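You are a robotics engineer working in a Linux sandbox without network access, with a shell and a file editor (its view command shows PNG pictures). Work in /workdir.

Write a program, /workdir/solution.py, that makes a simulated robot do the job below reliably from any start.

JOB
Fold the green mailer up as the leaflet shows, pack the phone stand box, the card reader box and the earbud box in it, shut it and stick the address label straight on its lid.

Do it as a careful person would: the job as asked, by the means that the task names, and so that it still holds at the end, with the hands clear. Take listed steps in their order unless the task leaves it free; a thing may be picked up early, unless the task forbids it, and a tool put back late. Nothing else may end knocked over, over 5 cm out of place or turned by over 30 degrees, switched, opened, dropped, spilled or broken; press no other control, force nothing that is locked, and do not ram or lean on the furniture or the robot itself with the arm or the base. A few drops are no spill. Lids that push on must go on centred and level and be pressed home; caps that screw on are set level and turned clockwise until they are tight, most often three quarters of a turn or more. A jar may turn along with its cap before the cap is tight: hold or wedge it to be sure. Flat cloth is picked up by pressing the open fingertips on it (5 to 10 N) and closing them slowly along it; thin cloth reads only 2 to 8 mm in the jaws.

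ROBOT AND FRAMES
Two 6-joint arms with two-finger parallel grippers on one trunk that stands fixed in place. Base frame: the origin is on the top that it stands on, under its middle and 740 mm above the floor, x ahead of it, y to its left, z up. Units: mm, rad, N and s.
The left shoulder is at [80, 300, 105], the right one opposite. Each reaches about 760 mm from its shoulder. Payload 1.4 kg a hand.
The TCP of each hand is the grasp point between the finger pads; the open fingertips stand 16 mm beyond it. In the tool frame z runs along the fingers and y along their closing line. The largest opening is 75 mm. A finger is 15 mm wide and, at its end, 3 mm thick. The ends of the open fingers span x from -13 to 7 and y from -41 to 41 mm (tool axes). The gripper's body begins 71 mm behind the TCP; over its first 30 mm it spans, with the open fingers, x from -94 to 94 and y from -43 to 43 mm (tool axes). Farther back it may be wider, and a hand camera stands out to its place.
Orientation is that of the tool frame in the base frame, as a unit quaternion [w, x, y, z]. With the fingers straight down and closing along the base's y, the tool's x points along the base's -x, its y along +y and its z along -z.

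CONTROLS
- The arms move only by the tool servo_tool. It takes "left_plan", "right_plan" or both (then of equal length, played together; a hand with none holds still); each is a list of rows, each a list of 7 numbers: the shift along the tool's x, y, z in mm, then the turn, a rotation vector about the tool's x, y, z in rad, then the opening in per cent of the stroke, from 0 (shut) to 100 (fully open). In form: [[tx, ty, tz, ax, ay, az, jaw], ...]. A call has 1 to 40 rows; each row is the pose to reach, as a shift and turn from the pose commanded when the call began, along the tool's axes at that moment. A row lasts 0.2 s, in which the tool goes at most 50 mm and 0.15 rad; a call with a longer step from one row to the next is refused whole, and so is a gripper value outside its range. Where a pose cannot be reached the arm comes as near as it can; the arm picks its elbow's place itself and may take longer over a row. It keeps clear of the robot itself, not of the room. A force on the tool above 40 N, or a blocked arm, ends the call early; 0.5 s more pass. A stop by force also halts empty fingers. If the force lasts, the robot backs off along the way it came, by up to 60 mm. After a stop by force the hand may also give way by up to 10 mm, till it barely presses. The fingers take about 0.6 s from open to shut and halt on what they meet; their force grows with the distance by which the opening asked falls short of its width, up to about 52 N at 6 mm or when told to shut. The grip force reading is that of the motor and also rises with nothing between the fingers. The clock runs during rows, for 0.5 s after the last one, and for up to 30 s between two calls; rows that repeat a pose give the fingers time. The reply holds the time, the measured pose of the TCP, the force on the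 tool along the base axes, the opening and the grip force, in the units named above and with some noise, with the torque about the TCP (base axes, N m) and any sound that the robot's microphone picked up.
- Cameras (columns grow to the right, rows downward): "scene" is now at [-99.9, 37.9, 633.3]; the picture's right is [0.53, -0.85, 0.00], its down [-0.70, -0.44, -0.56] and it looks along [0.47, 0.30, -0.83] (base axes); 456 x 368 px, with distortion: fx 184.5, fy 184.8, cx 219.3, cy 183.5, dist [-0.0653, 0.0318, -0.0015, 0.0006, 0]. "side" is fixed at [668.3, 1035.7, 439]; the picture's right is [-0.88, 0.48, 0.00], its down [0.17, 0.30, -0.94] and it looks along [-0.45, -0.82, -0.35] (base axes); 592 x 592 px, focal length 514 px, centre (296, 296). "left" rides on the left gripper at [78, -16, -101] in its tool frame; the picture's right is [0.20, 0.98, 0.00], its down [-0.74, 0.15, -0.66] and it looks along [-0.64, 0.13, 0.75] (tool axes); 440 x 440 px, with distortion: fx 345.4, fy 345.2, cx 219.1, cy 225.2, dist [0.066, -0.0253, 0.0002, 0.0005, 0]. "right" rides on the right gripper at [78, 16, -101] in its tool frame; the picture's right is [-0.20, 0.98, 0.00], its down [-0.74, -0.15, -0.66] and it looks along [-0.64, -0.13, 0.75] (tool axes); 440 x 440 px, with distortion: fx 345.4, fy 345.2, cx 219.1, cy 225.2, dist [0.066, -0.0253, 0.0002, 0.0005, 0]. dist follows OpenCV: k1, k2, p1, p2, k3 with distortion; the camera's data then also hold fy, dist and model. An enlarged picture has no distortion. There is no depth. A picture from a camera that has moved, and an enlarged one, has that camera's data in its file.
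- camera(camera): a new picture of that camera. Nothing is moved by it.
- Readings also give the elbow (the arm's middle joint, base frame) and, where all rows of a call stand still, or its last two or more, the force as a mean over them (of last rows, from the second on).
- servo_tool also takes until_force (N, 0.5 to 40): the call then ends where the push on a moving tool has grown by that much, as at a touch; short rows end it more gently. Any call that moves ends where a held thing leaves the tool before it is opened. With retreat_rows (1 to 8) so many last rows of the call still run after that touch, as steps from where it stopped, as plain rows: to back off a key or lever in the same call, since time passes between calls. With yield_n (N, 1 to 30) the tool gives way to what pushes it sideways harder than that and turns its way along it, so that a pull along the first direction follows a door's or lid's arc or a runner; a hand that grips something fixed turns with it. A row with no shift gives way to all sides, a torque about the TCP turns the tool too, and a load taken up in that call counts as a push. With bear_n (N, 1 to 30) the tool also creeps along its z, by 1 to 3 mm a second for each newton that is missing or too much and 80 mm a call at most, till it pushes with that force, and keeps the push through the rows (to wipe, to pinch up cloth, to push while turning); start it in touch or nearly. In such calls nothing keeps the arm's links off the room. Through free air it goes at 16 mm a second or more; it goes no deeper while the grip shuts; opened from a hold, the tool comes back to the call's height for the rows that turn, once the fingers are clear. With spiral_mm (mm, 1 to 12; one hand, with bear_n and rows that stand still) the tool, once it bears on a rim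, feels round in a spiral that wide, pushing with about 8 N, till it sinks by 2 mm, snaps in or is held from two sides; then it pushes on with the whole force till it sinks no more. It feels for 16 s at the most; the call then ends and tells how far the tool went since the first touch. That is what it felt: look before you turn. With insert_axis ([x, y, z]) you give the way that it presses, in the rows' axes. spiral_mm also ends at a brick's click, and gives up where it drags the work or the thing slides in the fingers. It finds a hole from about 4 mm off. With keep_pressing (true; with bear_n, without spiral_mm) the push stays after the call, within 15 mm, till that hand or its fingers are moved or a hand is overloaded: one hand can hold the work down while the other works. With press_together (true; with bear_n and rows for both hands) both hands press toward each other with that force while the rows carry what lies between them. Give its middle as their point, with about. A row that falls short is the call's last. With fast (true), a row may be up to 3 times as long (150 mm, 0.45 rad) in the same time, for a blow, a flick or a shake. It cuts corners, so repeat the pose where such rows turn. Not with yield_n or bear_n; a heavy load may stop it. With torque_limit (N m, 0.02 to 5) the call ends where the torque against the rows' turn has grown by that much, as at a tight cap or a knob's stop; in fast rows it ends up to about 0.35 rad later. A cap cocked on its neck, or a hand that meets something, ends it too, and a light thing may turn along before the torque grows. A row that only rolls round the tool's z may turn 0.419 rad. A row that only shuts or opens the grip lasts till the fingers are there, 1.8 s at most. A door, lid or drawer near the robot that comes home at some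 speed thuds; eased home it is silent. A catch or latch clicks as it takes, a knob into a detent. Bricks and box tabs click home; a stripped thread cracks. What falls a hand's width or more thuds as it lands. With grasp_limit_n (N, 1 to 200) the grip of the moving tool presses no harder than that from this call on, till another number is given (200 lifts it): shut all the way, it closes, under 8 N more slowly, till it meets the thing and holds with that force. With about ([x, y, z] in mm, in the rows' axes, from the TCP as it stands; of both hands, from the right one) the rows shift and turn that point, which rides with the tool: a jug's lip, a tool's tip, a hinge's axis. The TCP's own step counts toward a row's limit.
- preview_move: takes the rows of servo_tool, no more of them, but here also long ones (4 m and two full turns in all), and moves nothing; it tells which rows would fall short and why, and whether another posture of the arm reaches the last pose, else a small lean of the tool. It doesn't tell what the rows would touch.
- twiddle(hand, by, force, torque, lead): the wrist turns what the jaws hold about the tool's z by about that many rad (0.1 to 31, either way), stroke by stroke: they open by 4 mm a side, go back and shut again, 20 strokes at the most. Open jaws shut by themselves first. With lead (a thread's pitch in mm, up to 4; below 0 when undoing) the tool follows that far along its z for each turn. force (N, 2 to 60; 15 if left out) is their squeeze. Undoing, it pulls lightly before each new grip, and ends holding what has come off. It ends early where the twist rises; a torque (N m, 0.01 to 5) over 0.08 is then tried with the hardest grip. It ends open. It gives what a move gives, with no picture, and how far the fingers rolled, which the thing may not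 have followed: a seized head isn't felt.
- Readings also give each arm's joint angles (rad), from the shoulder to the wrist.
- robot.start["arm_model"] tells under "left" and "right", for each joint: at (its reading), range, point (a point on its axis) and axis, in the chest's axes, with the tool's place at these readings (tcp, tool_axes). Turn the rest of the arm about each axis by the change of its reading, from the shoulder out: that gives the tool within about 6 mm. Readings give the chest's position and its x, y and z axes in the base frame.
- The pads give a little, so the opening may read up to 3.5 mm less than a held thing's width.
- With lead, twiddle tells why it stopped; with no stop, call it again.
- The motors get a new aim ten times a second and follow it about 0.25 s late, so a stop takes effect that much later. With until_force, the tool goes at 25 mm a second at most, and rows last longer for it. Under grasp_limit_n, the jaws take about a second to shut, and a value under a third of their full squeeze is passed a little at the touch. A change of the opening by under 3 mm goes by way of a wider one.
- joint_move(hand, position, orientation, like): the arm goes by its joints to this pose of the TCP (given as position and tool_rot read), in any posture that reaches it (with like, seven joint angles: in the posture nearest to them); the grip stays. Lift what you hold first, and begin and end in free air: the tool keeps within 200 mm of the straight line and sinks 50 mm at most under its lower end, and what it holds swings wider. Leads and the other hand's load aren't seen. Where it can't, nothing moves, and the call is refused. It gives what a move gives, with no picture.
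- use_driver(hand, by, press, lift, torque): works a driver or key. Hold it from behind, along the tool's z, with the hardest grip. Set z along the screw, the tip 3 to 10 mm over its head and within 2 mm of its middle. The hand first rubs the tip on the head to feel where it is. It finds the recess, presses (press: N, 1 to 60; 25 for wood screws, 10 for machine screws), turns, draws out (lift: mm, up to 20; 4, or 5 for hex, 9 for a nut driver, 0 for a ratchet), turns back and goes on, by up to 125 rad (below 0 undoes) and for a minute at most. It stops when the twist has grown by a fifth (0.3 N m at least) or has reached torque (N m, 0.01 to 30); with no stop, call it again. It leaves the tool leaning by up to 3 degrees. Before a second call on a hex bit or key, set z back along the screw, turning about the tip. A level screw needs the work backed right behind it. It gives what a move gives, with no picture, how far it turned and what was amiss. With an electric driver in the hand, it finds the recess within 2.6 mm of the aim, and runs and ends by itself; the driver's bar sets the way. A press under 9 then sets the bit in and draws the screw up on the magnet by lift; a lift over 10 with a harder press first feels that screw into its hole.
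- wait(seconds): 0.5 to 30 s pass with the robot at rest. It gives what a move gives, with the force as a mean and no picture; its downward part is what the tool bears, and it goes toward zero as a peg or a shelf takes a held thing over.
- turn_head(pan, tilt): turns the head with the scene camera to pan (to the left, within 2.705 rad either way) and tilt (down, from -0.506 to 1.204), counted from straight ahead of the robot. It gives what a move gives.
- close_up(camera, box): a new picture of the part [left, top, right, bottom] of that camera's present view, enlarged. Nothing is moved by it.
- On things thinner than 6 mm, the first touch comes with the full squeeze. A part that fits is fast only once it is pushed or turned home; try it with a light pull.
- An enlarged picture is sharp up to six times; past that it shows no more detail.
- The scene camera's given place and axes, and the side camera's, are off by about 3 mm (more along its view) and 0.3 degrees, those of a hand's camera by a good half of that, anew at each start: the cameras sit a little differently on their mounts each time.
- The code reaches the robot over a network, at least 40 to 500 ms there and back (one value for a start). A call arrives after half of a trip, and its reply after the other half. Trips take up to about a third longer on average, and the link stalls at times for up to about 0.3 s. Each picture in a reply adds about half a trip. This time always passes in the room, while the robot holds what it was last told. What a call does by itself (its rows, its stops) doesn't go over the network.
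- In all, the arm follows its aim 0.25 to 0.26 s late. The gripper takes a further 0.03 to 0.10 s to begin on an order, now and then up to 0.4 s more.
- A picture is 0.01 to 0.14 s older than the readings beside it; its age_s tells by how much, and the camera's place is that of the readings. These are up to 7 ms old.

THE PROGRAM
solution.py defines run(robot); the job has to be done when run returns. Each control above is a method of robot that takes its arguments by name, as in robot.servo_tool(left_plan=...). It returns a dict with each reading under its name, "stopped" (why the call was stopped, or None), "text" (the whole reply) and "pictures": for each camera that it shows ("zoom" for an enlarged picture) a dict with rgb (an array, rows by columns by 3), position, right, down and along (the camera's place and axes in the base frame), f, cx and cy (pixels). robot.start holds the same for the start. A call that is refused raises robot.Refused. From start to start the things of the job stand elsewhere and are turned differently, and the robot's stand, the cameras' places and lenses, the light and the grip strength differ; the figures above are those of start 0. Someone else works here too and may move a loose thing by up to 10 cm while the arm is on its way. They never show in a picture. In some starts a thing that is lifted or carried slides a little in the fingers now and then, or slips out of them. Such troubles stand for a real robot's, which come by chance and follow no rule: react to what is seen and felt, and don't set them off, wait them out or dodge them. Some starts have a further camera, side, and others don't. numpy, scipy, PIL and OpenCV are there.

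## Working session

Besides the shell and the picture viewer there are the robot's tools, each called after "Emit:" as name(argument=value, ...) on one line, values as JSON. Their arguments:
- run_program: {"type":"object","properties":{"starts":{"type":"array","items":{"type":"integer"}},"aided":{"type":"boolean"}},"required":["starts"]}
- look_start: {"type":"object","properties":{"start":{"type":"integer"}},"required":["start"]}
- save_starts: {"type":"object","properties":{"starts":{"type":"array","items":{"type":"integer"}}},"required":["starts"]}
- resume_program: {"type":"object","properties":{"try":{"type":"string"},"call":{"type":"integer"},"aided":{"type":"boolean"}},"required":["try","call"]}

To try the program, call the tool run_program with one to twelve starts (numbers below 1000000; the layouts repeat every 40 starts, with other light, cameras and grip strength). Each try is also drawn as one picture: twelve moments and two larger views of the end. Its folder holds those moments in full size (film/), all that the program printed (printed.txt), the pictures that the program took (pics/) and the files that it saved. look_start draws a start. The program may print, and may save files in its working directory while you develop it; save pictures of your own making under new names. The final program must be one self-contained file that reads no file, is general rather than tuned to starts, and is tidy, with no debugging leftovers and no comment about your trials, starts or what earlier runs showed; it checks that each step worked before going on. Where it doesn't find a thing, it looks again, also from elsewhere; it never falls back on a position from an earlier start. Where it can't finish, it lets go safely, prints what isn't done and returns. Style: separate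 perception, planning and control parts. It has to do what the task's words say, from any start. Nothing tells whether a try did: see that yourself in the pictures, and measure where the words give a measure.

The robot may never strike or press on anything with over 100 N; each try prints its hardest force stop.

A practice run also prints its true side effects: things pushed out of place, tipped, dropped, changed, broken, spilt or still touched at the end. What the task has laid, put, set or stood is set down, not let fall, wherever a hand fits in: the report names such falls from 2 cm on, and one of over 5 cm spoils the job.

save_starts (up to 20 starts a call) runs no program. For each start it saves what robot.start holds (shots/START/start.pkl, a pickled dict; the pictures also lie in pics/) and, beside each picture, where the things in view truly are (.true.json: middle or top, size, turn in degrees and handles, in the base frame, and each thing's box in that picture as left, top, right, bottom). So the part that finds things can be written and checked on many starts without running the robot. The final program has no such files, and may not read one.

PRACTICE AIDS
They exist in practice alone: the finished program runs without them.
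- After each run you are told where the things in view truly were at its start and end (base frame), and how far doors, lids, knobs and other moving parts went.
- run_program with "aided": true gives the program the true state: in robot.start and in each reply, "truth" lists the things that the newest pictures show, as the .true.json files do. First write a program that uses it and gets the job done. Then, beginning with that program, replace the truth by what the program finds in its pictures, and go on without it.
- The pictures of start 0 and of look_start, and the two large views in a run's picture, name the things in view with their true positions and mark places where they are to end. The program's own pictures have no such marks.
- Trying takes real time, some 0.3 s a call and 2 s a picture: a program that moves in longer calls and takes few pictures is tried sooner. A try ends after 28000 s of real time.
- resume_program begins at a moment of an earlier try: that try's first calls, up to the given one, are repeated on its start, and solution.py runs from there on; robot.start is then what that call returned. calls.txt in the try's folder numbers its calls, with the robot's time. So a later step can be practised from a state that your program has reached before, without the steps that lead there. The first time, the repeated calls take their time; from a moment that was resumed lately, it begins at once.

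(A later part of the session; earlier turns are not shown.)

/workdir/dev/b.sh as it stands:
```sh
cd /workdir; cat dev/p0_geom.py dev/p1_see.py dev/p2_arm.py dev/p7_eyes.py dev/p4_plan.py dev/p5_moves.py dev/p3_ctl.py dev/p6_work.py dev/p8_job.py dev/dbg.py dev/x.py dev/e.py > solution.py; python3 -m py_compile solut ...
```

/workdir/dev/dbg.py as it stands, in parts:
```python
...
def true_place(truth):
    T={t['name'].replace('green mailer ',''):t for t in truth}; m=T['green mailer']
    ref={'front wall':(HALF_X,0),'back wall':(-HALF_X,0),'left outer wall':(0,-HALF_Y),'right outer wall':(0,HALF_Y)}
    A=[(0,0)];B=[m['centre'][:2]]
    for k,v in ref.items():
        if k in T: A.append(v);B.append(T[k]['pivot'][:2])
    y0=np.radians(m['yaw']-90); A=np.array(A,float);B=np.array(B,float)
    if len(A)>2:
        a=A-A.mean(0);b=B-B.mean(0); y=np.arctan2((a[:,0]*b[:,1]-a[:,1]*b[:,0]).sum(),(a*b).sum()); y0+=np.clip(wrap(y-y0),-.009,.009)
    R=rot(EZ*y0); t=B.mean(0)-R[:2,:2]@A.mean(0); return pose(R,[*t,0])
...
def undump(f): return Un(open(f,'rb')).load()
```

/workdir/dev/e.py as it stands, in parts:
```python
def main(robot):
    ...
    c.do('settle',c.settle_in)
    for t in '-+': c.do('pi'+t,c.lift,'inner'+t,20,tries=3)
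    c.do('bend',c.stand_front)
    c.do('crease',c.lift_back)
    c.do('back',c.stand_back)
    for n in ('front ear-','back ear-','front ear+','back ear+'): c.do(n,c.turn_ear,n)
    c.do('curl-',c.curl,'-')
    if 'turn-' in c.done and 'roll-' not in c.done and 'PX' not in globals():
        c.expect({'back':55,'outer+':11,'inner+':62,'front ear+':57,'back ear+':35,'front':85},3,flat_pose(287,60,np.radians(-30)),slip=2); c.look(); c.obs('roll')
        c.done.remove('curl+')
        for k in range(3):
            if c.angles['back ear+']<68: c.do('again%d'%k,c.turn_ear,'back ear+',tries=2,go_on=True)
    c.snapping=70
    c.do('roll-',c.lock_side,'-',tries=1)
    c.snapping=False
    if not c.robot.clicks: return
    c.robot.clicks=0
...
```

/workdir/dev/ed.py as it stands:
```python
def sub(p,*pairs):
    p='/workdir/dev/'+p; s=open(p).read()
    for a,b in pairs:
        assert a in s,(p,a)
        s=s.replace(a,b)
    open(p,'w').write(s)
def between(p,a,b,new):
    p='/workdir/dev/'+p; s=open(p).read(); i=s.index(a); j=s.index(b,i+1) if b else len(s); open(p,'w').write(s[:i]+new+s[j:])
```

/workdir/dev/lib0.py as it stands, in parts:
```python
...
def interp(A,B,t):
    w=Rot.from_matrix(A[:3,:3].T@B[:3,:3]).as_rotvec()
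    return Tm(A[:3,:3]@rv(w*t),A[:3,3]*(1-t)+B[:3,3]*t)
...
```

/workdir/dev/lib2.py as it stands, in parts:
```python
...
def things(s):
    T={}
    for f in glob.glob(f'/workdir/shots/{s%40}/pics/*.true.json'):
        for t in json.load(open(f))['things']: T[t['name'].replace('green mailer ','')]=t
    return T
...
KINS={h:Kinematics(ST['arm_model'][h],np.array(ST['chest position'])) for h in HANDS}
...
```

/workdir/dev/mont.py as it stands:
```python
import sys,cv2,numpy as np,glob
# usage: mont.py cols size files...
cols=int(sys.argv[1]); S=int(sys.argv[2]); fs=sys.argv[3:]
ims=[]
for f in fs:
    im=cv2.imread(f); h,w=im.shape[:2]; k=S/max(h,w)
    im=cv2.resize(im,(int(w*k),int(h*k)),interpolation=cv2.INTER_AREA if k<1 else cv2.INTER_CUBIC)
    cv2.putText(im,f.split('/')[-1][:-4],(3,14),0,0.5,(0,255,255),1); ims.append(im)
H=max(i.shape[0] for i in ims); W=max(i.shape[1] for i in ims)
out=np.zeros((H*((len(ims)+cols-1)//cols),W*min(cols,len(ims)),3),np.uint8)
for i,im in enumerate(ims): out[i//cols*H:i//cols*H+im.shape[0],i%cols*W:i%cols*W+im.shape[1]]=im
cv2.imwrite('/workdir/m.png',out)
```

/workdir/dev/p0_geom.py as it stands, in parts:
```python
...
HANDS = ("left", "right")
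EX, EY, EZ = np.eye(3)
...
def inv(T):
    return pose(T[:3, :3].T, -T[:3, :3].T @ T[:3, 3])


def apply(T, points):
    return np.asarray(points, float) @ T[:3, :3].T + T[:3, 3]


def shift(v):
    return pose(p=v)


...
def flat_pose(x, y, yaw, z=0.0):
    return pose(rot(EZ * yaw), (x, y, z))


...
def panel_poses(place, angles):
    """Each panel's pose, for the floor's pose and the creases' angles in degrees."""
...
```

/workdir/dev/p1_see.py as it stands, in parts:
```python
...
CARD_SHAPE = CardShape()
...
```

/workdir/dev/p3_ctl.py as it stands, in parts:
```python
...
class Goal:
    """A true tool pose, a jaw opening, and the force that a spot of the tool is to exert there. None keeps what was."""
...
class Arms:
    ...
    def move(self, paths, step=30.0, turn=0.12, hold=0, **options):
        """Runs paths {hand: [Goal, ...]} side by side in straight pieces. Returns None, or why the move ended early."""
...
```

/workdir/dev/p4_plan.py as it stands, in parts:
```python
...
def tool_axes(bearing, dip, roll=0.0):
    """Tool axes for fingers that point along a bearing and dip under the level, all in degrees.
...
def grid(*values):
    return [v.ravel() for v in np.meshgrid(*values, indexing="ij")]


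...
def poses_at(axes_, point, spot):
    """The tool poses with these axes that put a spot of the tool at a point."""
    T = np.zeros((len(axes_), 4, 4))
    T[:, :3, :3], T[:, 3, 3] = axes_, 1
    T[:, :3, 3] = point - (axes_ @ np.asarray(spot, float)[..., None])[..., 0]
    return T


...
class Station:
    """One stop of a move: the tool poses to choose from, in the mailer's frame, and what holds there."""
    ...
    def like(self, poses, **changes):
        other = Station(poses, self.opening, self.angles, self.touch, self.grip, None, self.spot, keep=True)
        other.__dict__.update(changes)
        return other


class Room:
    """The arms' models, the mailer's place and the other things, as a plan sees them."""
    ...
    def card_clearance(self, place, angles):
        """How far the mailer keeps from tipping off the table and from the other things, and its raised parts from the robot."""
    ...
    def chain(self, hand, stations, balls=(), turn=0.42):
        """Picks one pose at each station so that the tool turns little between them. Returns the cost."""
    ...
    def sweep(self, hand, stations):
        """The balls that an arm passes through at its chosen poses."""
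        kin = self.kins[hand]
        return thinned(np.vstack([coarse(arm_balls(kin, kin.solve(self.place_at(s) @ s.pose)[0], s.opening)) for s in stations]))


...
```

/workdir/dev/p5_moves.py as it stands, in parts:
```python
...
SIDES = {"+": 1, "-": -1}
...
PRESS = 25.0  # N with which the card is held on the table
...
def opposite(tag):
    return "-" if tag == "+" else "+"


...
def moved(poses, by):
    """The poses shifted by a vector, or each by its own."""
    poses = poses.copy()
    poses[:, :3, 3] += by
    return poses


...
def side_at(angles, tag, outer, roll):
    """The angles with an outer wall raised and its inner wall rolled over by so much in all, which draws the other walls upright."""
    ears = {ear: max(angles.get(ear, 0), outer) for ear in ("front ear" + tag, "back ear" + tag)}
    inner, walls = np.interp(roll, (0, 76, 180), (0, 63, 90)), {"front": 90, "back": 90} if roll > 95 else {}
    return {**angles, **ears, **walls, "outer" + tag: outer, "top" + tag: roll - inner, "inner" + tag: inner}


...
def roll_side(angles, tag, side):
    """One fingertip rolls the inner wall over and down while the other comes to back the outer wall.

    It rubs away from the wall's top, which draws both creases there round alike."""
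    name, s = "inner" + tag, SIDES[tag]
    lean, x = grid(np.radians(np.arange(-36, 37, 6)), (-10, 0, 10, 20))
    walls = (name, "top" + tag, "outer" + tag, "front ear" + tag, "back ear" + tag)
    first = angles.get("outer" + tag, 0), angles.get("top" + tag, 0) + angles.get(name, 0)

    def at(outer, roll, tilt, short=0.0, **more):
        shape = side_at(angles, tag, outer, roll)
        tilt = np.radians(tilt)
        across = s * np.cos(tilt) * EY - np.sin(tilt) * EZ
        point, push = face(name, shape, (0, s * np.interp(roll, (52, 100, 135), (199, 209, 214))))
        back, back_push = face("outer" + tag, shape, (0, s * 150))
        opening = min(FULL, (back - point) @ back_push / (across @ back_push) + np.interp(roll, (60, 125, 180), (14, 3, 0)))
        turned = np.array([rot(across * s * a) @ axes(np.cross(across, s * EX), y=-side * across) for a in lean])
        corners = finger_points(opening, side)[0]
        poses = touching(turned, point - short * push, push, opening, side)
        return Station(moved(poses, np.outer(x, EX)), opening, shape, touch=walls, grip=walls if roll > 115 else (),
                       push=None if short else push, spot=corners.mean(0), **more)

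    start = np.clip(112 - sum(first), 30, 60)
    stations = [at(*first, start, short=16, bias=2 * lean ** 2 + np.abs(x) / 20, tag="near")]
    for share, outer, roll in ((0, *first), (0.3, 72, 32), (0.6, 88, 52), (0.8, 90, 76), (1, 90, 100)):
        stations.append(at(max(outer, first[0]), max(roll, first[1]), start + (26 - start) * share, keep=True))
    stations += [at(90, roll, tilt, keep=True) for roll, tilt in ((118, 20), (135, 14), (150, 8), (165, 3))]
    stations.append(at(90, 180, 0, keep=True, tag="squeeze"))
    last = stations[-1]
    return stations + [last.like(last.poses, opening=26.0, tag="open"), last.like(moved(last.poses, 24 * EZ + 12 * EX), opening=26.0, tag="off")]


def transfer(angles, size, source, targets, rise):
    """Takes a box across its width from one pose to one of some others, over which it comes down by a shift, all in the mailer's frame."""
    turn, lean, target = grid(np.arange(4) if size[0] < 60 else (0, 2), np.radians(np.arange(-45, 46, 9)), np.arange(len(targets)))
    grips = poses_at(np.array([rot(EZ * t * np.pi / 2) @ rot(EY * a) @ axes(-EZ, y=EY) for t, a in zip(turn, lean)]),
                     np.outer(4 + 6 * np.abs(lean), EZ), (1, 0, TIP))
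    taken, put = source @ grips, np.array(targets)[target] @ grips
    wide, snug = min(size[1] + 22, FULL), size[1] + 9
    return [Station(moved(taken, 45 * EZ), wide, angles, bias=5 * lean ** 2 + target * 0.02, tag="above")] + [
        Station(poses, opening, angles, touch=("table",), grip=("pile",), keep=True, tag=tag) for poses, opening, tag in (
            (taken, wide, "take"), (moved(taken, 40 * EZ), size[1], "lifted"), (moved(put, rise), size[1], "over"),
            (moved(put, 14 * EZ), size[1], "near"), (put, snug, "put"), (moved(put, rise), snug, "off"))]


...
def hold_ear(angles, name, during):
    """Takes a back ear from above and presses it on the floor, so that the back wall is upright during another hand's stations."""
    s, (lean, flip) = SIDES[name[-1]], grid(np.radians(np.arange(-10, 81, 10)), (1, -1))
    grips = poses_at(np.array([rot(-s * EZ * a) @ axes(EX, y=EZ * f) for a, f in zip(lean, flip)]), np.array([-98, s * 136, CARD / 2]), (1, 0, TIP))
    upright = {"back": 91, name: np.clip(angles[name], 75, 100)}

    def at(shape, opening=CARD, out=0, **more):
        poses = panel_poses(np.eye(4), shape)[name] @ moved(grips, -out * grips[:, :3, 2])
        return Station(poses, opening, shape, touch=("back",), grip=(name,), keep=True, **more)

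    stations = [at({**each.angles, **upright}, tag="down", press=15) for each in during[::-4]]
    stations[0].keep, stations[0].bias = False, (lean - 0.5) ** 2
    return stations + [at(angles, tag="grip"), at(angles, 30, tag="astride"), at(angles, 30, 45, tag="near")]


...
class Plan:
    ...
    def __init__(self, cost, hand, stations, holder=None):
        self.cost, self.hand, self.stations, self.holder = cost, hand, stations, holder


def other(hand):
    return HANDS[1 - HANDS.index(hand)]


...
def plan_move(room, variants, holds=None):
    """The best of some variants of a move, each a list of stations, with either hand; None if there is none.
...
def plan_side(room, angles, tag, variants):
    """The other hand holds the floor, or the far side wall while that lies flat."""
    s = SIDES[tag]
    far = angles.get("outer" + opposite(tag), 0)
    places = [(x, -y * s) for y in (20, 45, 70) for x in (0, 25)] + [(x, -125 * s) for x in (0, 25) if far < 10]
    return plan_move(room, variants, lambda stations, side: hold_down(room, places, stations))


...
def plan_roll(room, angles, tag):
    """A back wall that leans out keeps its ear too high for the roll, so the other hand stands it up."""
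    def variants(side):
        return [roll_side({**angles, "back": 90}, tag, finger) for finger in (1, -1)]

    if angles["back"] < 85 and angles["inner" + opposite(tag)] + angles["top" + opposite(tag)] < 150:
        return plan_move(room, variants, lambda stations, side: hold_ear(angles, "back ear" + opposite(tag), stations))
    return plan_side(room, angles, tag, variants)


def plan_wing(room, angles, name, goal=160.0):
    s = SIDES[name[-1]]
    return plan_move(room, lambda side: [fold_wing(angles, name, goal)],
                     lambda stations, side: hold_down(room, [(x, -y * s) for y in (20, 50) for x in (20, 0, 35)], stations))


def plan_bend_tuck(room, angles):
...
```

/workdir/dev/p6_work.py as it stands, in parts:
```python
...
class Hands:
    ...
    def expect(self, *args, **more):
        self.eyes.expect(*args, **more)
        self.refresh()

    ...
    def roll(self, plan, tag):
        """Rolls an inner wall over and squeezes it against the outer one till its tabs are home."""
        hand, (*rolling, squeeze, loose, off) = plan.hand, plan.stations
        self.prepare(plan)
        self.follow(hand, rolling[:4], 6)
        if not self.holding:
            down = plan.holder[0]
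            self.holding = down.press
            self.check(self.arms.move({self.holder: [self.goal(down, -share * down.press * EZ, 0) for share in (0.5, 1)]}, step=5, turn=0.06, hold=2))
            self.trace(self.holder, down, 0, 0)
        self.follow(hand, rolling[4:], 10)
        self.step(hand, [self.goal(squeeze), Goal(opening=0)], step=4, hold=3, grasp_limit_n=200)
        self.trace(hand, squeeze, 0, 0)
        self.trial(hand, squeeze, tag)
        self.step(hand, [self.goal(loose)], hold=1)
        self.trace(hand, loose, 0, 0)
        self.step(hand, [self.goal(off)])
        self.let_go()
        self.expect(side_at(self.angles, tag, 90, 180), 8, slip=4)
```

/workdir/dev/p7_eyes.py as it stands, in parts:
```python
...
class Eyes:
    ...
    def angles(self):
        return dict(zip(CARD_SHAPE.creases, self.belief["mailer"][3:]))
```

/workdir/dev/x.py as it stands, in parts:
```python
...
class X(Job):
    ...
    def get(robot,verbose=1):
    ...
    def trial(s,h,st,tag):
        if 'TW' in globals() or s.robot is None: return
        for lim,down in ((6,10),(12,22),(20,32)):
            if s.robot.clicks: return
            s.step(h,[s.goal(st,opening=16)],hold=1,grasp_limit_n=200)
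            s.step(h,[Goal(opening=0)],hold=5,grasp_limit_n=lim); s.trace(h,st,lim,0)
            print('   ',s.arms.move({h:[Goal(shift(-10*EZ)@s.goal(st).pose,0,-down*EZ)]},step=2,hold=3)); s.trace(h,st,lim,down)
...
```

```bash
cd /workdir; L=runs/066_start25/log.txt; grep -v '^   see' $L | sed -n '6,16p' | cut -c1-120; grep 'DONE\|FAIL\|: ' $L | cut -c1-160; grep -A50 'hold \[-[45]' $L | cut -c1-150 | sed 's/be+=[0-9]* //;s/outer+=[0-9]* //;s/fe-=[0-9]* //'| head -42
```

```text
  down [ 1 -2  4] e [ 2 -2 -4] f0 l0.0 w0.1 g44 [-2 -2 13] M[-6 -4] y4 t0 front=85 back=58 be+=30
   [-55 143  29] e [-1  0  2] f0 l0.2 w0.0 g44 [4 0 1] M[-6 -4] y4 t0 front=85
   [-45 133  35] e [-2  1  0] f0 l1.6 w0.0 g44 [-4  0 -2] M[-6 -4] y4 t0 front=85 be+=33
   [-34 118  40] e [ 0 -1  0] f1 l-0.8 w0.0 g44 [-5 -2 -1] M[-6 -4] y4 t0 front=85 be+=33
   [-28 100  42] e [ 1 -1  0] f1 l-0.9 w0.0 g44 [-4  1 -1] M[-6 -4] y4 t0 front=85 be+=33
   [-31  81  40] e [0 0 0] f1 l-0.2 w0.0 g44 [5 2 1] M[-6 -4] y4 t0 front=85 be+=33
   [-38  65  34] e [0 1 0] f1 l0.4 w0.0 g44 [ 5  2 -1] M[-6 -4] y4 t0 front=85 be+=33
   [-38  65  34] e [ 0  1 -1] f1 l0.4 w0.0 g43 [ 3  1 -1] M[-6 -4] y4 t0 front=85 be+=33
turn_ear: the back ear+ panel did not stay folded
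PLAN left 1.9 b0 d90 -> b-98 d64 hold [-1.  0.]b135 d51
  feel -0.4
turn_ear: the back ear+ panel did not stay folded
turn_ear: the back ear+ panel did not stay folded
FAILED again0
DONE again0 call 555 t=1099 [272.  51.] -25 front=85 back=59 fe+=56 be+=36 outer+=11 inner+=63 fe-=86 be-=87 outer-=51 top-=4 inner-=22
DONE again1 call 574 t=1138 [273.  53.] -25 front=86 back=61 fe+=57 be+=83 outer+=11 inner+=63 fe-=86 be-=87 outer-=51 top-=3 inner-=22
FIX {'outer-': '90>59'}
lock_side: the outer- panel did not stay folded
    self.confirm(plan.hand, {"outer" + tag: 82, "inner" + tag: 160})
<run_path>.Trouble: the outer- panel did not stay folded
PLAN left 0.7 b127 d48 -> b180 d66 hold [-47. 104.]b-169 d67
   see86 right True 38/66 err [-1  1] -0.3 t0 0.6s
   see87 scene True 250/299 err [-1  1] -0.3 t0 0.2s
  astride [-46 101  51] e [ 1 -2  0] f0 l0.0 w29.6 g0 [1 0 2] M[-1  1] y0 t0 
  grip [-48 101  50] e [-1 -2  0] f0 l0.0 w2.1 g57 [-1  0 -1] M[-2 -1] y-1 t0 
  down [-48 101  50] e [-23  -2  12] f0 l0.0 w2.1 g57 [-1  0 -1] M[-2 -1] y-1 t0 outer-=53 top-=2 inner-=22
   see88 left True 38/45 err [1 1] -0.5 t0 3.0s
   see89 scene True 259/301 err [0 0] -0.4 t0 0.2s
  near [  18 -172   80] e [-2  1  3] f0 l0.0 w26.2 g0 [0 3 1] M[-1  1] y0 t0 
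   [  23 -158   80] e [ 3 -1  0] f0 l1.2 w26.2 g0 [ 0 -3 -3] M[-1  1] y-1 t0 
   [  21 -124   94] e [ 1 -1  0] f0 l1.1 w27.8 g0 [-1 -5 -4] M[-1  2] y0 t0 outer-=75 inner-=22
   [ 23 -92  91] e [ 3 -3 -1] f1 l1.3 w37.4 g0 [ 0 -4 -2] M[0 7] y1 t0 outer-=90 top-=5 inner-=27
  down [-25 107  35] e [ 0  4 -3] f0 l0.0 w2.1 g57 [-4  0 10] M[1 8] y0 t0 be-=90 outer-=90 top-=5 inner-=27
   [ 22 -80  83] e [ 2 -6 -1] f0 l0.4 w46.6 g0 [ 2 -9  5] M[1 8] y0 t0 be-=90 outer-=90 top-=20 inner-=51
   [ 19 -63  74] e [-1  2  4] f0 l4.4 w50.6 g0 [-1 -1  2] M[1 8] y0 t0 be-=90 outer-=90 top-=28 inner-=67
   [ 17 -58  64] e [-3  6  6] f2 l8.4 w46.1 g1 [-1 -3  1] M[1 8] y0 t0 be-=90 outer-=90 top-=28 inner-=81
   [ 18 -66  58] e [-2 -3  1] f5 l-0.7 w45.8 g0 [-2  1  4] M[1 8] y0 t0 be-=89 outer-=86 top-=28 inner-=98
   [ 19 -71  44] e [-1 -4 -1] f5 l-3.4 w39.6 g1 [-1 -3  2] M[1 8] y0 t0 be-=90 outer-=88 top-=26 inner-=120
   [ 19 -74  37] e [-1  0  1] f4 l0.0 w30.9 g1 [-1 -2  2] M[1 8] y0 t0 be-=90 outer-=89 top-=24 inner-=127
   [ 18 -80  34] e [-2  3  4] f4 l4.3 w20.3 g7 [0 4 2] M[1 7] y0 t0 be-=90 outer-=90 top-=26 inner-=132
   [ 19 -81  32] e [-1  2  1] f5 l2.1 w20.5 g2 [-2 -1  2] M[1 7] y0 t0 be-=90 outer-=90 top-=29 inner-=132
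   [ 18 -82  32] e [-2  1  1] f6 l1.6 w20.6 g2 [0 3 4] M[1 7] y0 t0 be-=90 outer-=90 top-=29 inner-=132
   [ 18 -82  31] e [-2  1  1] f6 l1.2 w20.9 g2 [0 1 3] M[1 7] y0 t0 be-=90 outer-=90 top-=30 inner-=132
  squeeze [ 18 -91  29] e [-2  2  2] f0 l0.0 w8.5 g39 [ 0 -2  2] M[1 7] y0 t0 be-=90 outer-=90 top-=55 inner-=124
  squeeze [ 18 -90  28] e [-2  3  1] f6 l0.0 w9.8 g5 [-1  1  0] M[1 7] y-1 t0 be-=90 outer-=90 top-=55 inner-=122
    None
  squeeze [ 19 -90  17] e [ -1   3 -10] f6 l10.0 w8.5 g29 [-1  5  8] M[1 7] y-1 t0 be-=90 outer-=90 top-=59 inner-=121
  squeeze [ 18 -91  28] e [-2  2  1] f12 l0.0 w9.0 g11 [-1  6  0] M[0 6] y-1 t0 be-=90 outer-=90 top-=58 inner-=122
    None
  squeeze [ 19 -91  15] e [ -1   2 -12] f12 l22.0 w9.0 g11 [ 1  0 14] M[0 6] y-1 t0 be-=90 outer-=90 top-=60 inner-=119
  squeeze [ 20 -94  26] e [ 0 -1 -1] f20 l0.0 w8.5 g25 [0 4 0] M[-3  4] y-2 t0 be-=90 outer-=90 top-=58 inner-=122
    None
  squeeze [ 21 -97  17] e [  1  -3 -10] f20 l32.0 w8.6 g26 [ 1  0 32] M[-3  4] y-2 t0 be-=90 outer-=90 top-=60 inner-=120
  open [ 21 -93  26] e [ 1  1 -1] f0 l0.0 w25.9 g0 [ 0  0 -2] M[-3  4] y-2 t0 be-=90 outer-=90 top-=49 inner-=118
   see90 left True 52/72 err [0 4] 0.3 t0 2.8s inner-=90~8(105)
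   see91 scene True 117/148 err [0 2] 0.0 t0 3.8s inner-=90~8(105)
   see92 left False 117/148 err [11 10] -6.0 t0 7.0s inner-=90~8(78)
   see93 left False 117/148 err [11 10] -6.0 t0 8.2s outer-=90~8(59) inner-=90~8(78)
FIX {'outer-': '90>59'}
lock_side: the outer- panel did not stay folded
Traceback (most recent call last):
  File "solution.py", line 2814, in attempt
```

```bash
cd /workdir/dev; cat > t77.py <<'E'
from lib2 import *
for f in ['063_start25/v084','063_start25/v085','066_start25/v090','066_start25/v091','066_start25/v092']:
    v,b,s,a,ta,ok,tr=undump('/workdir/runs/%s.pkl'%f)
    T={t['name'].replace('green mailer ',''):t for t in tr}
    if f.endswith('84'):
        for n in ('left inner wall','left wall top','left outer wall','green mailer','inside top'):
            if n in T: print({k:v for k,v in T[n].items() if k not in('box',)})
    m=T.get('green mailer')
    if not m: continue
    P=flat_pose(*m['centre'][:2],np.radians(m['yaw']-90)); Q=panel_poses(np.eye(4),ta)
    for n,k,y in (('left outer wall','outer-',135.5),('left wall top','top-',171.25),('left inner wall','inner-',207.25)):
        if n in T: print(f[:3],k,T[n]['now'],np.round(apply(inv(P),T[n]['centre']),1),np.round(apply(Q[k],(0,-y,1.5)),1))
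E
python3 t77.py; ls ../runs/066_start25/s*.png | tail -14 | tr '\n' ' '; python3 mont.py 4 320 $(ls ../runs/066_start25/s*squeeze*.png | head -3) $(ls ../runs/066_start25/s*open*.png)
```

```text
{'name': 'green mailer left inner wall', 'centre': [277.0, 52.0, 48.0], 'handles': [[282.0, 37.0, 29.0]], 'moves': 'turns', 'axis': [0.95, 0.32, 0.0], 'pivot': [271.0, 71.0, 72.0], 'now': 108.6, 'shut_open': [90.0, 0.0]}
{'name': 'green mailer left wall top', 'centre': [270.0, 73.0, 69.0], 'moves': 'turns', 'axis': [0.95, 0.32, 0.0], 'pivot': [270.0, 75.0, 66.0], 'now': 34.5, 'shut_open': [90.0, 0.0]}
{'name': 'green mailer left outer wall', 'centre': [270.0, 73.0, 34.0], 'moves': 'turns', 'axis': [0.95, 0.32, 0.0], 'pivot': [271.0, 71.0, 2.0], 'now': 87.0, 'shut_open': [90.0, 0.0]}
{'name': 'green mailer', 'centre': [304.0, -26.0, 2.0], 'size': [206.0, 123.0, 3.0], 'yaw': -71.0, 'tilt': 0, 'foot_top_z': [0.0, 3.0]}
063 outer- 87.0 [  -0.1 -104.7   34. ] [   0.  -104.7   34. ]
063 top- 34.5 [  -0.1 -104.7   69. ] [   0.  -104.7   69.2]
063 inner- 108.6 [  0.1 -82.5  48. ] [  0.  -82.   46.8]
063 outer- 87.1 [  -1.4 -105.3   34. ] [   0.  -104.6   34. ]
063 top- 34.5 [  -1.4 -105.3   69. ] [   0.  -104.6   69.2]
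063 inner- 108.7 [ -1.1 -83.2  48. ] [  0.  -82.   46.8]
066 outer- 87.2 [   1.  -105.4   34. ] [   0.  -104.6   34. ]
066 top- 40.5 [   1.3 -104.4   69. ] [   0.  -104.2   69. ]
066 inner- 105.1 [  1.  -83.5  46. ] [  0.  -82.4  45.5]
066 outer- 87.2 [   0.  -105.1   34. ] [   0.  -104.6   34. ]
066 top- 40.5 [   0.3 -104.1   69. ] [   0.  -104.2   69. ]
066 inner- 105.0 [  0.1 -83.2  46. ] [  0.  -82.4  45.5]
066 top- 32.6 [  -0.3 -136.9   61. ] [   0.  -170.7    3.3]
066 inner- 77.6 [  -0.2 -104.5   70. ] [   0.  -162.2   35.7]
../runs/066_start25/s41_.png ../runs/066_start25/s42_.png ../runs/066_start25/s43_.png ../runs/066_start25/s44_.png ../runs/066_start25/s45_.png ../runs/066_start25/s46_.png ../runs/066_start25/s47_squeeze.png ../runs/066_start25/s48_squeeze.png ../runs/066_start25/s49_squeeze.png ../runs/066_start25/s50_squeeze.png ../runs/066_start25/s51_squeeze.png ../runs/066_start25/s52_squeeze.png ../runs/066_start25/s53_squeeze.png ../runs/066_start25/s54_open.png 
```

View /workdir/m.png

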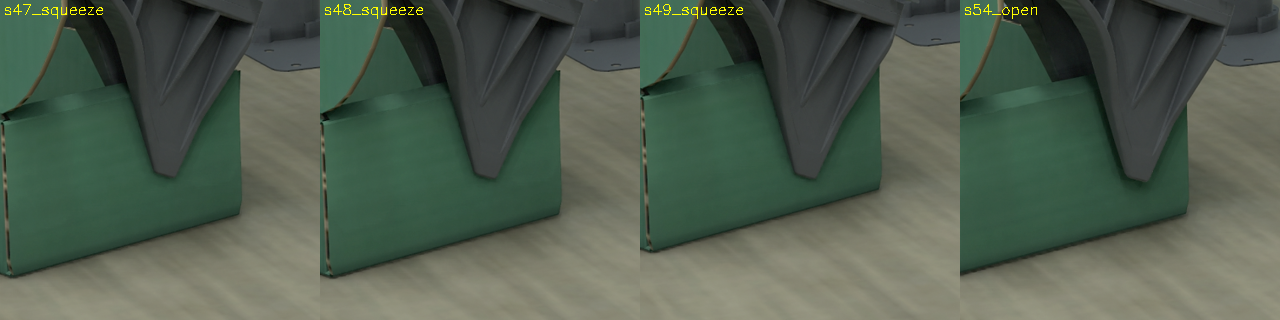

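```bash
cd /workdir/dev; cat > e1.py <<'E'
from ed import *
sub('p5_moves.py',('np.interp(roll, (0, 76, 180), (0, 63, 90))','np.interp(roll, (0, 45, 135, 180), (0, 38, 50, 90))'),
('s * np.interp(roll, (52, 100, 135), (199, 209, 214))','s * np.interp(roll, (110, 135, 163, 180), (188, 192, 208, 213))'),
("It rubs away from the wall's top, which draws both creases there round alike.","It keeps close to the wall's top at first, or the lower of the two creases there would hardly fold and the tabs stay too high."),
("((0, *first), (0.3, 72, 32), (0.6, 88, 52), (0.8, 90, 76), (1, 90, 100))","((0, *first), (0.3, 78, 24), (0.6, 90, 48), (0.8, 90, 76), (1, 90, 100))"),
('tag="down", press=15)','tag="down", press=20)'))
sub('p6_work.py',("rolling[:4], 6","rolling[:3], 5"),("rolling[4:], 10","rolling[3:], 12"))
sub('e.py',("        c.expect({'back':55","        c.arms.move({h:[Goal(shift(70*EZ)@c.arms[h].aim)] for h in HANDS},step=10)\n        c.expect({'back':55"))
sub('x.py',("((6,10),(12,22),(20,32))","((12,22),)"))
E
python3 e1.py; cd ..; sh dev/b.sh; cd dev; V=1 LAST=roll- python3 paper.py /workdir/runs/066_start25/ck_again1*; grep -n 'FINGER = ' -B2 -A12 p2_arm.py
```

```text
PLAN left 0.1 b90 d78 -> b90 d78 
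    slid left [300. -30.] -160
PLAN left 0.7 b127 d48 -> b180 d66 hold [-49. 104.]b-166 d69
DONE roll- [300. -30.] -160 cpu 5 sim 76
10-STIFFNESS = np.array([250, 450, 450, 25, 25, 20.0])  # N m for each rad that a joint is held off its aim
11-# Sections of a finger, from its tip back: z, least x, thickness.
12:FINGER = np.array([(TIP, -5, 3), (-5, -24, 7), (-30, -46, 16), (-42, -61, 21), (-54, -94, 25), (-66, -94, 25)])
13-
14-
15-def finger_points(opening, side):
16-    """Corner points of one finger in the tool frame, section by section."""
17-    return np.array([[(x, side * (opening / 2 + t), z) for x in (back, 7) for t in (0, thick)] for z, back, thick in FINGER])
18-
19-
20-class Kinematics:
21-    """The chain as the readings give it, and the errors by which the true arm departs from it."""
22-
23-    UPPER, FORE, CRANK, WRIST, HAND, ASIDE = 264.0, 245.0, 60.0, 74.0, 166.2, 44.0
24-    # Spread of: joint offsets, sag per N m, play with the last turn, play with gravity, camera shift and turn,
```

Emit:
resume_program(try="058_start25", call=501, aided=true)

```text
start 25: the program ran to its end; ended at 1119 s after 72 calls; force stops 1, the hardest at 42 N; side effects: order left inner is still touched; picture: runs/067_start25/film.png
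truly, at the start (base frame, mm): green mailer middle [312.0, 292.0, 2.0], turned 55.0 degrees; phone stand box middle [265.0, -29.0, 9.0], turned -42.0 degrees; green mailer inside top [309.0, 295.0, 3.0], turned 55.0 degrees; card reader box middle [85.0, 73.0, 9.0], turned 162.0 degrees; earbud box middle [311.0, -148.0, 10.0], turned -135.0 degrees; address label middle [118.0, 618.0, 75.0], turned 120.0 degrees; green mailer front wall middle [389.0, 239.0, 2.0], turned to 0.0 degrees (shut 90.0, open 0.0); green mailer right front ear middle [461.0, 344.0, 2.0], turned to -0.0 degrees (shut 90.0, open 0.0); green mailer right outer wall middle [390.0, 404.0, 2.0], turned to 0.0 degrees (shut 90.0, open 0.0); green mailer right wall top middle [411.0, 433.0, 2.0], turned to 0.0 degrees (shut 90.0, open 0.0); green mailer right inner wall middle [431.0, 462.0, 2.0], turned to 0.0 degrees (shut 90.0, open 0.0); green mailer back wall middle [235.0, 346.0, 2.0], turned to -0.0 degrees (shut 90.0, open 0.0); green mailer right back ear middle [309.0, 450.0, 2.0], turned to 0.0 degrees (shut 90.0, open 0.0); green mailer left front ear middle [316.0, 135.0, 2.0], turned to -0.0 degrees (shut 90.0, open 0.0); green mailer left outer wall middle [235.0, 181.0, 2.0], turned to 0.0 degrees (shut 90.0, open 0.0); green mailer left wall top middle [214.0, 151.0, 2.0], turned to 0.0 degrees (shut 90.0, open 0.0)
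truly, at the end (base frame, mm): green mailer middle [319.0, -70.0, 2.0], turned -64.0 degrees; phone stand box middle [273.0, 644.0, 9.0], turned 44.0 degrees; green mailer inside top [323.0, -68.0, 3.0], turned -64.0 degrees; card reader box middle [277.0, -325.0, 9.0], turned 179.0 degrees; earbud box middle [369.0, 717.0, 10.0], turned -45.0 degrees; address label middle [118.0, 618.0, 75.0], turned 120.0 degrees; green mailer left inner wall middle [258.0, 59.0, 96.0], turned to 20.1 degrees (shut 90.0, open 0.0); green mailer left wall top middle [260.0, 54.0, 61.0], turned to 2.2 degrees (shut 90.0, open 0.0); green mailer right front ear middle [331.0, -192.0, 35.0], turned to 56.1 degrees (shut 90.0, open 0.0); green mailer front wall middle [261.0, -98.0, 34.0], turned to 85.0 degrees (shut 90.0, open 0.0); green mailer left front ear middle [242.0, 5.0, 35.0], turned to 87.8 degrees (shut 90.0, open 0.0); green mailer left outer wall middle [268.0, 38.0, 30.0], turned to 60.5 degrees (shut 90.0, open 0.0); green mailer left back ear middle [315.0, 40.0, 39.0], turned to 89.0 degrees (shut 90.0, open 0.0); green mailer right outer wall middle [377.0, -192.0, 7.0], turned to 10.2 degrees (shut 90.0, open 0.0); green mailer right inner wall middle [398.0, -235.0, 45.0], turned to 61.5 degrees (shut 90.0, open 0.0); green mailer left lid wing middle [357.0, 77.0, 122.0], turned to -1.5 degrees (shut 90.0, open 0.0)
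truly, parts that move: green mailer front wall turns from 90 (shut) to 0 (open) degrees: 0 at the start, 0 to 89.5 on the way, 85 at the end; green mailer right front ear turns from 90 (shut) to 0 (open) degrees: -0 at the start, -0 to 56.9 on the way, 56.1 at the end; green mailer right outer wall turns from 90 (shut) to 0 (open) degrees: 0 at the start, 0 to 11.9 on the way, 10.2 at the end; green mailer right wall top turns from 90 (shut) to 0 (open) degrees: 0 at the start, 0 to 2.2 on the way, 2.1 at the end; green mailer right inner wall turns from 90 (shut) to 0 (open) degrees: 0 at the start, 0 to 62 on the way, 61.5 at the end; green mailer back wall turns from 90 (shut) to 0 (open) degrees: -0 at the start, -0 to 61.1 on the way, 61 at the end; green mailer right back ear turns from 90 (shut) to 0 (open) degrees: 0 at the start, 0 to 137.4 on the way, 80 at the end; green mailer left front ear turns from 90 (shut) to 0 (open) degrees: -0 at the start, -0 to 99.9 on the way, 87.8 at the end
Trouble('stopped in row 1 (left hand): the force on the tool passed its limit at 42 N (the readings
```

```bash
cd /workdir; L=runs/067_start25/log.txt; grep 'DONE\|FAIL\|: ' $L | cut -c1-160; grep -A36 'hold \[-[45]' $L | cut -c1-150 | sed 's/be+=[0-9]* //;s/outer+=[0-9]* //;s/fe-=[0-9]* //;s/be-=90//'| tail -n +6 | head -30
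```

```text
DONE again0 call 523 t=1029 [287.  62.] -30 front=86 back=58 fe+=58 be+=76 outer+=11 inner+=62 fe-=86 be-=87 outer-=51 top-=4 inner-=22
lock_side: stopped in row 1 (left hand): the force on the tool passed its limit at 42 N (the readings are from after the stop); the commanded pose is now the me
<run_path>.Trouble: stopped in row 1 (left hand): the force on the tool passed its limit at 42 N (the readings are from after the stop); the commanded pose is n
   see78 left True 22/40 err [-3  0] 1.1 t0 0.6s
   see79 scene True 170/311 err [-3  0] 0.7 t0 6.5s
  near [  21 -169   66] e [1 1 0] f0 l0.0 w20.9 g0 [-3 -1  1] M[-3  0] y-1 t0 back=61 be+=76
   [  19 -157   67] e [-1 -3 -3] f0 l3.2 w20.9 g0 [ 1 -3 -2] M[-3  0] y-1 t0 be+=76
   [  21 -119   84] e [ 1  0 -2] f1 l-0.1 w20.9 g0 [-1 -2 -2] M[-1  1] y-1 t0 outer-=81
  down [-26 109  36] e [ 1  1 -3] f0 l0.0 w2.0 g57 [ 0  0 16] M[0 2] y-1 t1 outer-=80 top-=2 inner-=22
   [  19 -106   78] e [ -1 -11  -7] f0 l2.0 w27.2 g0 [ 2 -6  0] M[0 2] y-1 t0  outer-=90 top-=3 inner-=20
   [  19 -101   73] e [ -1 -14  -6] f2 l-2.5 w30.7 g0 [  2 -13  10] M[-1  5] y-1 t0  outer-=90 top-=5 inner-=20
   [ 18 -97  71] e [ -2 -13  -1] f0 l-3.5 w30.3 g0 [  2 -17  20] M[-2 10] y-1 t0 be-=105 outer-=91 top-=8 inner-=19
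   [ 17 -91  70] e [ -3 -10   5] f0 l-0.4 w26.4 g0 [  4 -16  24] M[-3 15] y-1 t0 be-=111 outer-=91 top-=11 inner-=18
lock_side: stopped in row 1 (left hand): the force on the tool passed its limit at 42 N (the readings are from after the stop); the commanded pose is 
Traceback (most recent call last):
  File "solution.py", line 2492, in follow
    self.step(hand, [goal], step=10)
    ~~~~~~~~~^^^^^^^^^^^^^^^^^^^^^^^
  File "solution.py", line 2474, in step
    self.check(self.arms.move(paths, **options))
    ~~~~~~~~~~^^^^^^^^^^^^^^^^^^^^^^^^^^^^^^^^^^
  File "solution.py", line 2371, in check
    raise Trouble(why)
<run_path>.Trouble: stopped in row 1 (left hand): the force on the tool passed its limit at 42 N (the readings are from after the stop); the commanded
```

```bash
cd /workdir/dev; cat > e1.py <<'E'
from ed import *
sub('p5_moves.py',('np.interp(roll, (0, 45, 135, 180), (0, 38, 50, 90))','np.interp(roll, (0, 45, 165, 180), (0, 38, 125, 120))'),
('s * np.interp(roll, (110, 135, 163, 180), (188, 192, 208, 213))','s * np.interp(roll, (52, 100, 135), (201, 209, 214))'),
('''

    It keeps close to the wall's top at first, or the lower of the two creases there would hardly fold and the tabs stay too high."""''','"""'),
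('(-10, 0, 10, 20))\n    walls','(10, 20, 30))\n    walls'),
('bias=2 * lean ** 2 + np.abs(x) / 20, tag="near")','bias=2 * lean ** 2 + np.abs(x - 25) / 10, tag="near")'),
('''def transfer(angles, size''','''def press_top(angles, tag):
    """Lays the slanting edge of the shut fingers across a rolled wall's top, to press its tabs down."""
    bearing, dip, roll, x = grid((30, 45, 60, 75, 90, 105, 120, 135, 150), (42, 48, 54), (-20, 0, 20), (-45, -33, -20))
    turned = np.vstack([tool_axes(bearing * s, dip, roll) for s in (1, -1)])
    spot, walls = np.array([-17, 0, 3]), [name + tag for name in ("inner", "top", "outer", "front ear", "back ear")]
    poses = poses_at(turned, np.c_[np.tile(x, 2), np.full(len(turned), 99 * SIDES[tag]), np.full(len(turned), 70)], spot)
    down = Station(poses, 0.0, angles, grip=walls, spot=spot, bias=np.tile((roll / 30) ** 2 + (dip - 42) / 12, 2), tag="down", press=PRESS)
    return [down, down.like(moved(poses, 22 * EZ), tag="near")]


def transfer(angles, size'''),
('''        self.cost, self.hand, self.stations, self.holder = cost, hand, stations, holder
''','''        self.cost, self.hand, self.stations, self.holder = cost, hand, stations, holder
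        self.finish = None  # what the other hand does at the end
'''))
between('p5_moves.py','    if angles["back"] < 85 and','def plan_wing','''    if angles["back"] < 85 and angles["inner" + opposite(tag)] + angles["top" + opposite(tag)] < 150:
        plan = plan_move(room, variants, lambda stations, side: hold_ear(angles, "back ear" + opposite(tag), stations))
    else:
        plan = plan_side(room, angles, tag, variants)
    if plan:
        plan.finish = press_top(plan.stations[-3].angles, tag)
        plan.cost += room.chain(other(plan.hand), plan.finish, [room.sweep(plan.hand, plan.stations[-3:-2])])
    return plan if plan and np.isfinite(plan.cost) else None


''')
E
python3 e1.py; sed -n 173,216p p4_plan.py; cat > t75.py <<'E'
from lib2 import *
from multiprocessing import Pool
A={n:0 for n in CARD_SHAPE.creases}; A.update({'front':86,'back':73,'front ear+':87,'back ear+':87,'front ear-':87,'back ear-':88,'outer-':54,'top-':3,'inner-':23,'inner+':23})
A.update(eval(sys.argv[1]) if len(sys.argv)>1 else {})
def f(y):
    o='%4d '%y
    for x in (260,300,340):
        for yy in (-90,-30,30,90):
            r=Room(KINS,flat_pose(x,yy,np.radians(y)),{})
            if r.card_clearance(r.place,A)<3: o+=' x    '; continue
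            p=plan_roll(r,A,'-'); o+=' %s%4.1f'%(p.hand[0],p.cost) if p else ' -    '
        o+=' |'
    return o
for o in Pool(2).imap(f,range(-180,180,20)):
    if 'l' in o or 'r' in o: print(o,flush=True)
E
time python3 t75.py
```

```text
def tool_axes(bearing, dip, roll=0.0):
    """Tool axes for fingers that point along a bearing and dip under the level, all in degrees.

    With no roll the camera is uppermost and the jaws close levelly; at 90 they close in the upright plane."""
    a, b, c = (np.radians(v)[..., None] for v in np.broadcast_arrays(*map(np.float64, (bearing, dip, roll))))
    ahead = np.cos(a) * EX + np.sin(a) * EY
    z, up = np.cos(b) * ahead - np.sin(b) * EZ, np.sin(b) * ahead + np.cos(b) * EZ
    x = np.cos(c) * up + np.sin(c) * np.cross(z, up)
    return np.stack([x, np.cross(z, x), z], -1).reshape(-1, 3, 3)


def grid(*values):
    return [v.ravel() for v in np.meshgrid(*values, indexing="ij")]


def all_axes(dips):
    """Tool axes spread evenly over all bearings and rolls."""
    bearings = [np.linspace(0, 360, max(1, int(26 * np.cos(np.radians(dip)))), endpoint=False) for dip in dips]
    return np.vstack([tool_axes(*grid(b, dip, np.arange(0, 360, 18))) for b, dip in zip(bearings, dips)])


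ANY_AXES = all_axes((90, 77, 64, 51, 38, 25, 12))


def poses_at(axes_, point, spot):
    """The tool poses with these axes that put a spot of the tool at a point."""
    T = np.zeros((len(axes_), 4, 4))
    T[:, :3, :3], T[:, 3, 3] = axes_, 1
    T[:, :3, 3] = point - (axes_ @ np.asarray(spot, float)[..., None])[..., 0]
    return T


def tip_corners(opening, side):
    """Corners of one fingertip, or with side 0 of both."""
    return np.vstack([finger_points(opening, s)[0] for s in ((side,) if side else (1, -1))])


def touching(axes_, point, push, opening=0.0, side=0):
    """The tool poses in which a fingertip, pushing along a direction, just meets a face at a point."""
    corners = tip_corners(opening, side)
    lead = ((push @ axes_) @ (corners - corners.mean(0)).T).max(1)
    return poses_at(axes_, point - lead[:, None] * push, corners.mean(0))


real	0m38.477s
user	1m14.791s
sys	0m0.141s
```

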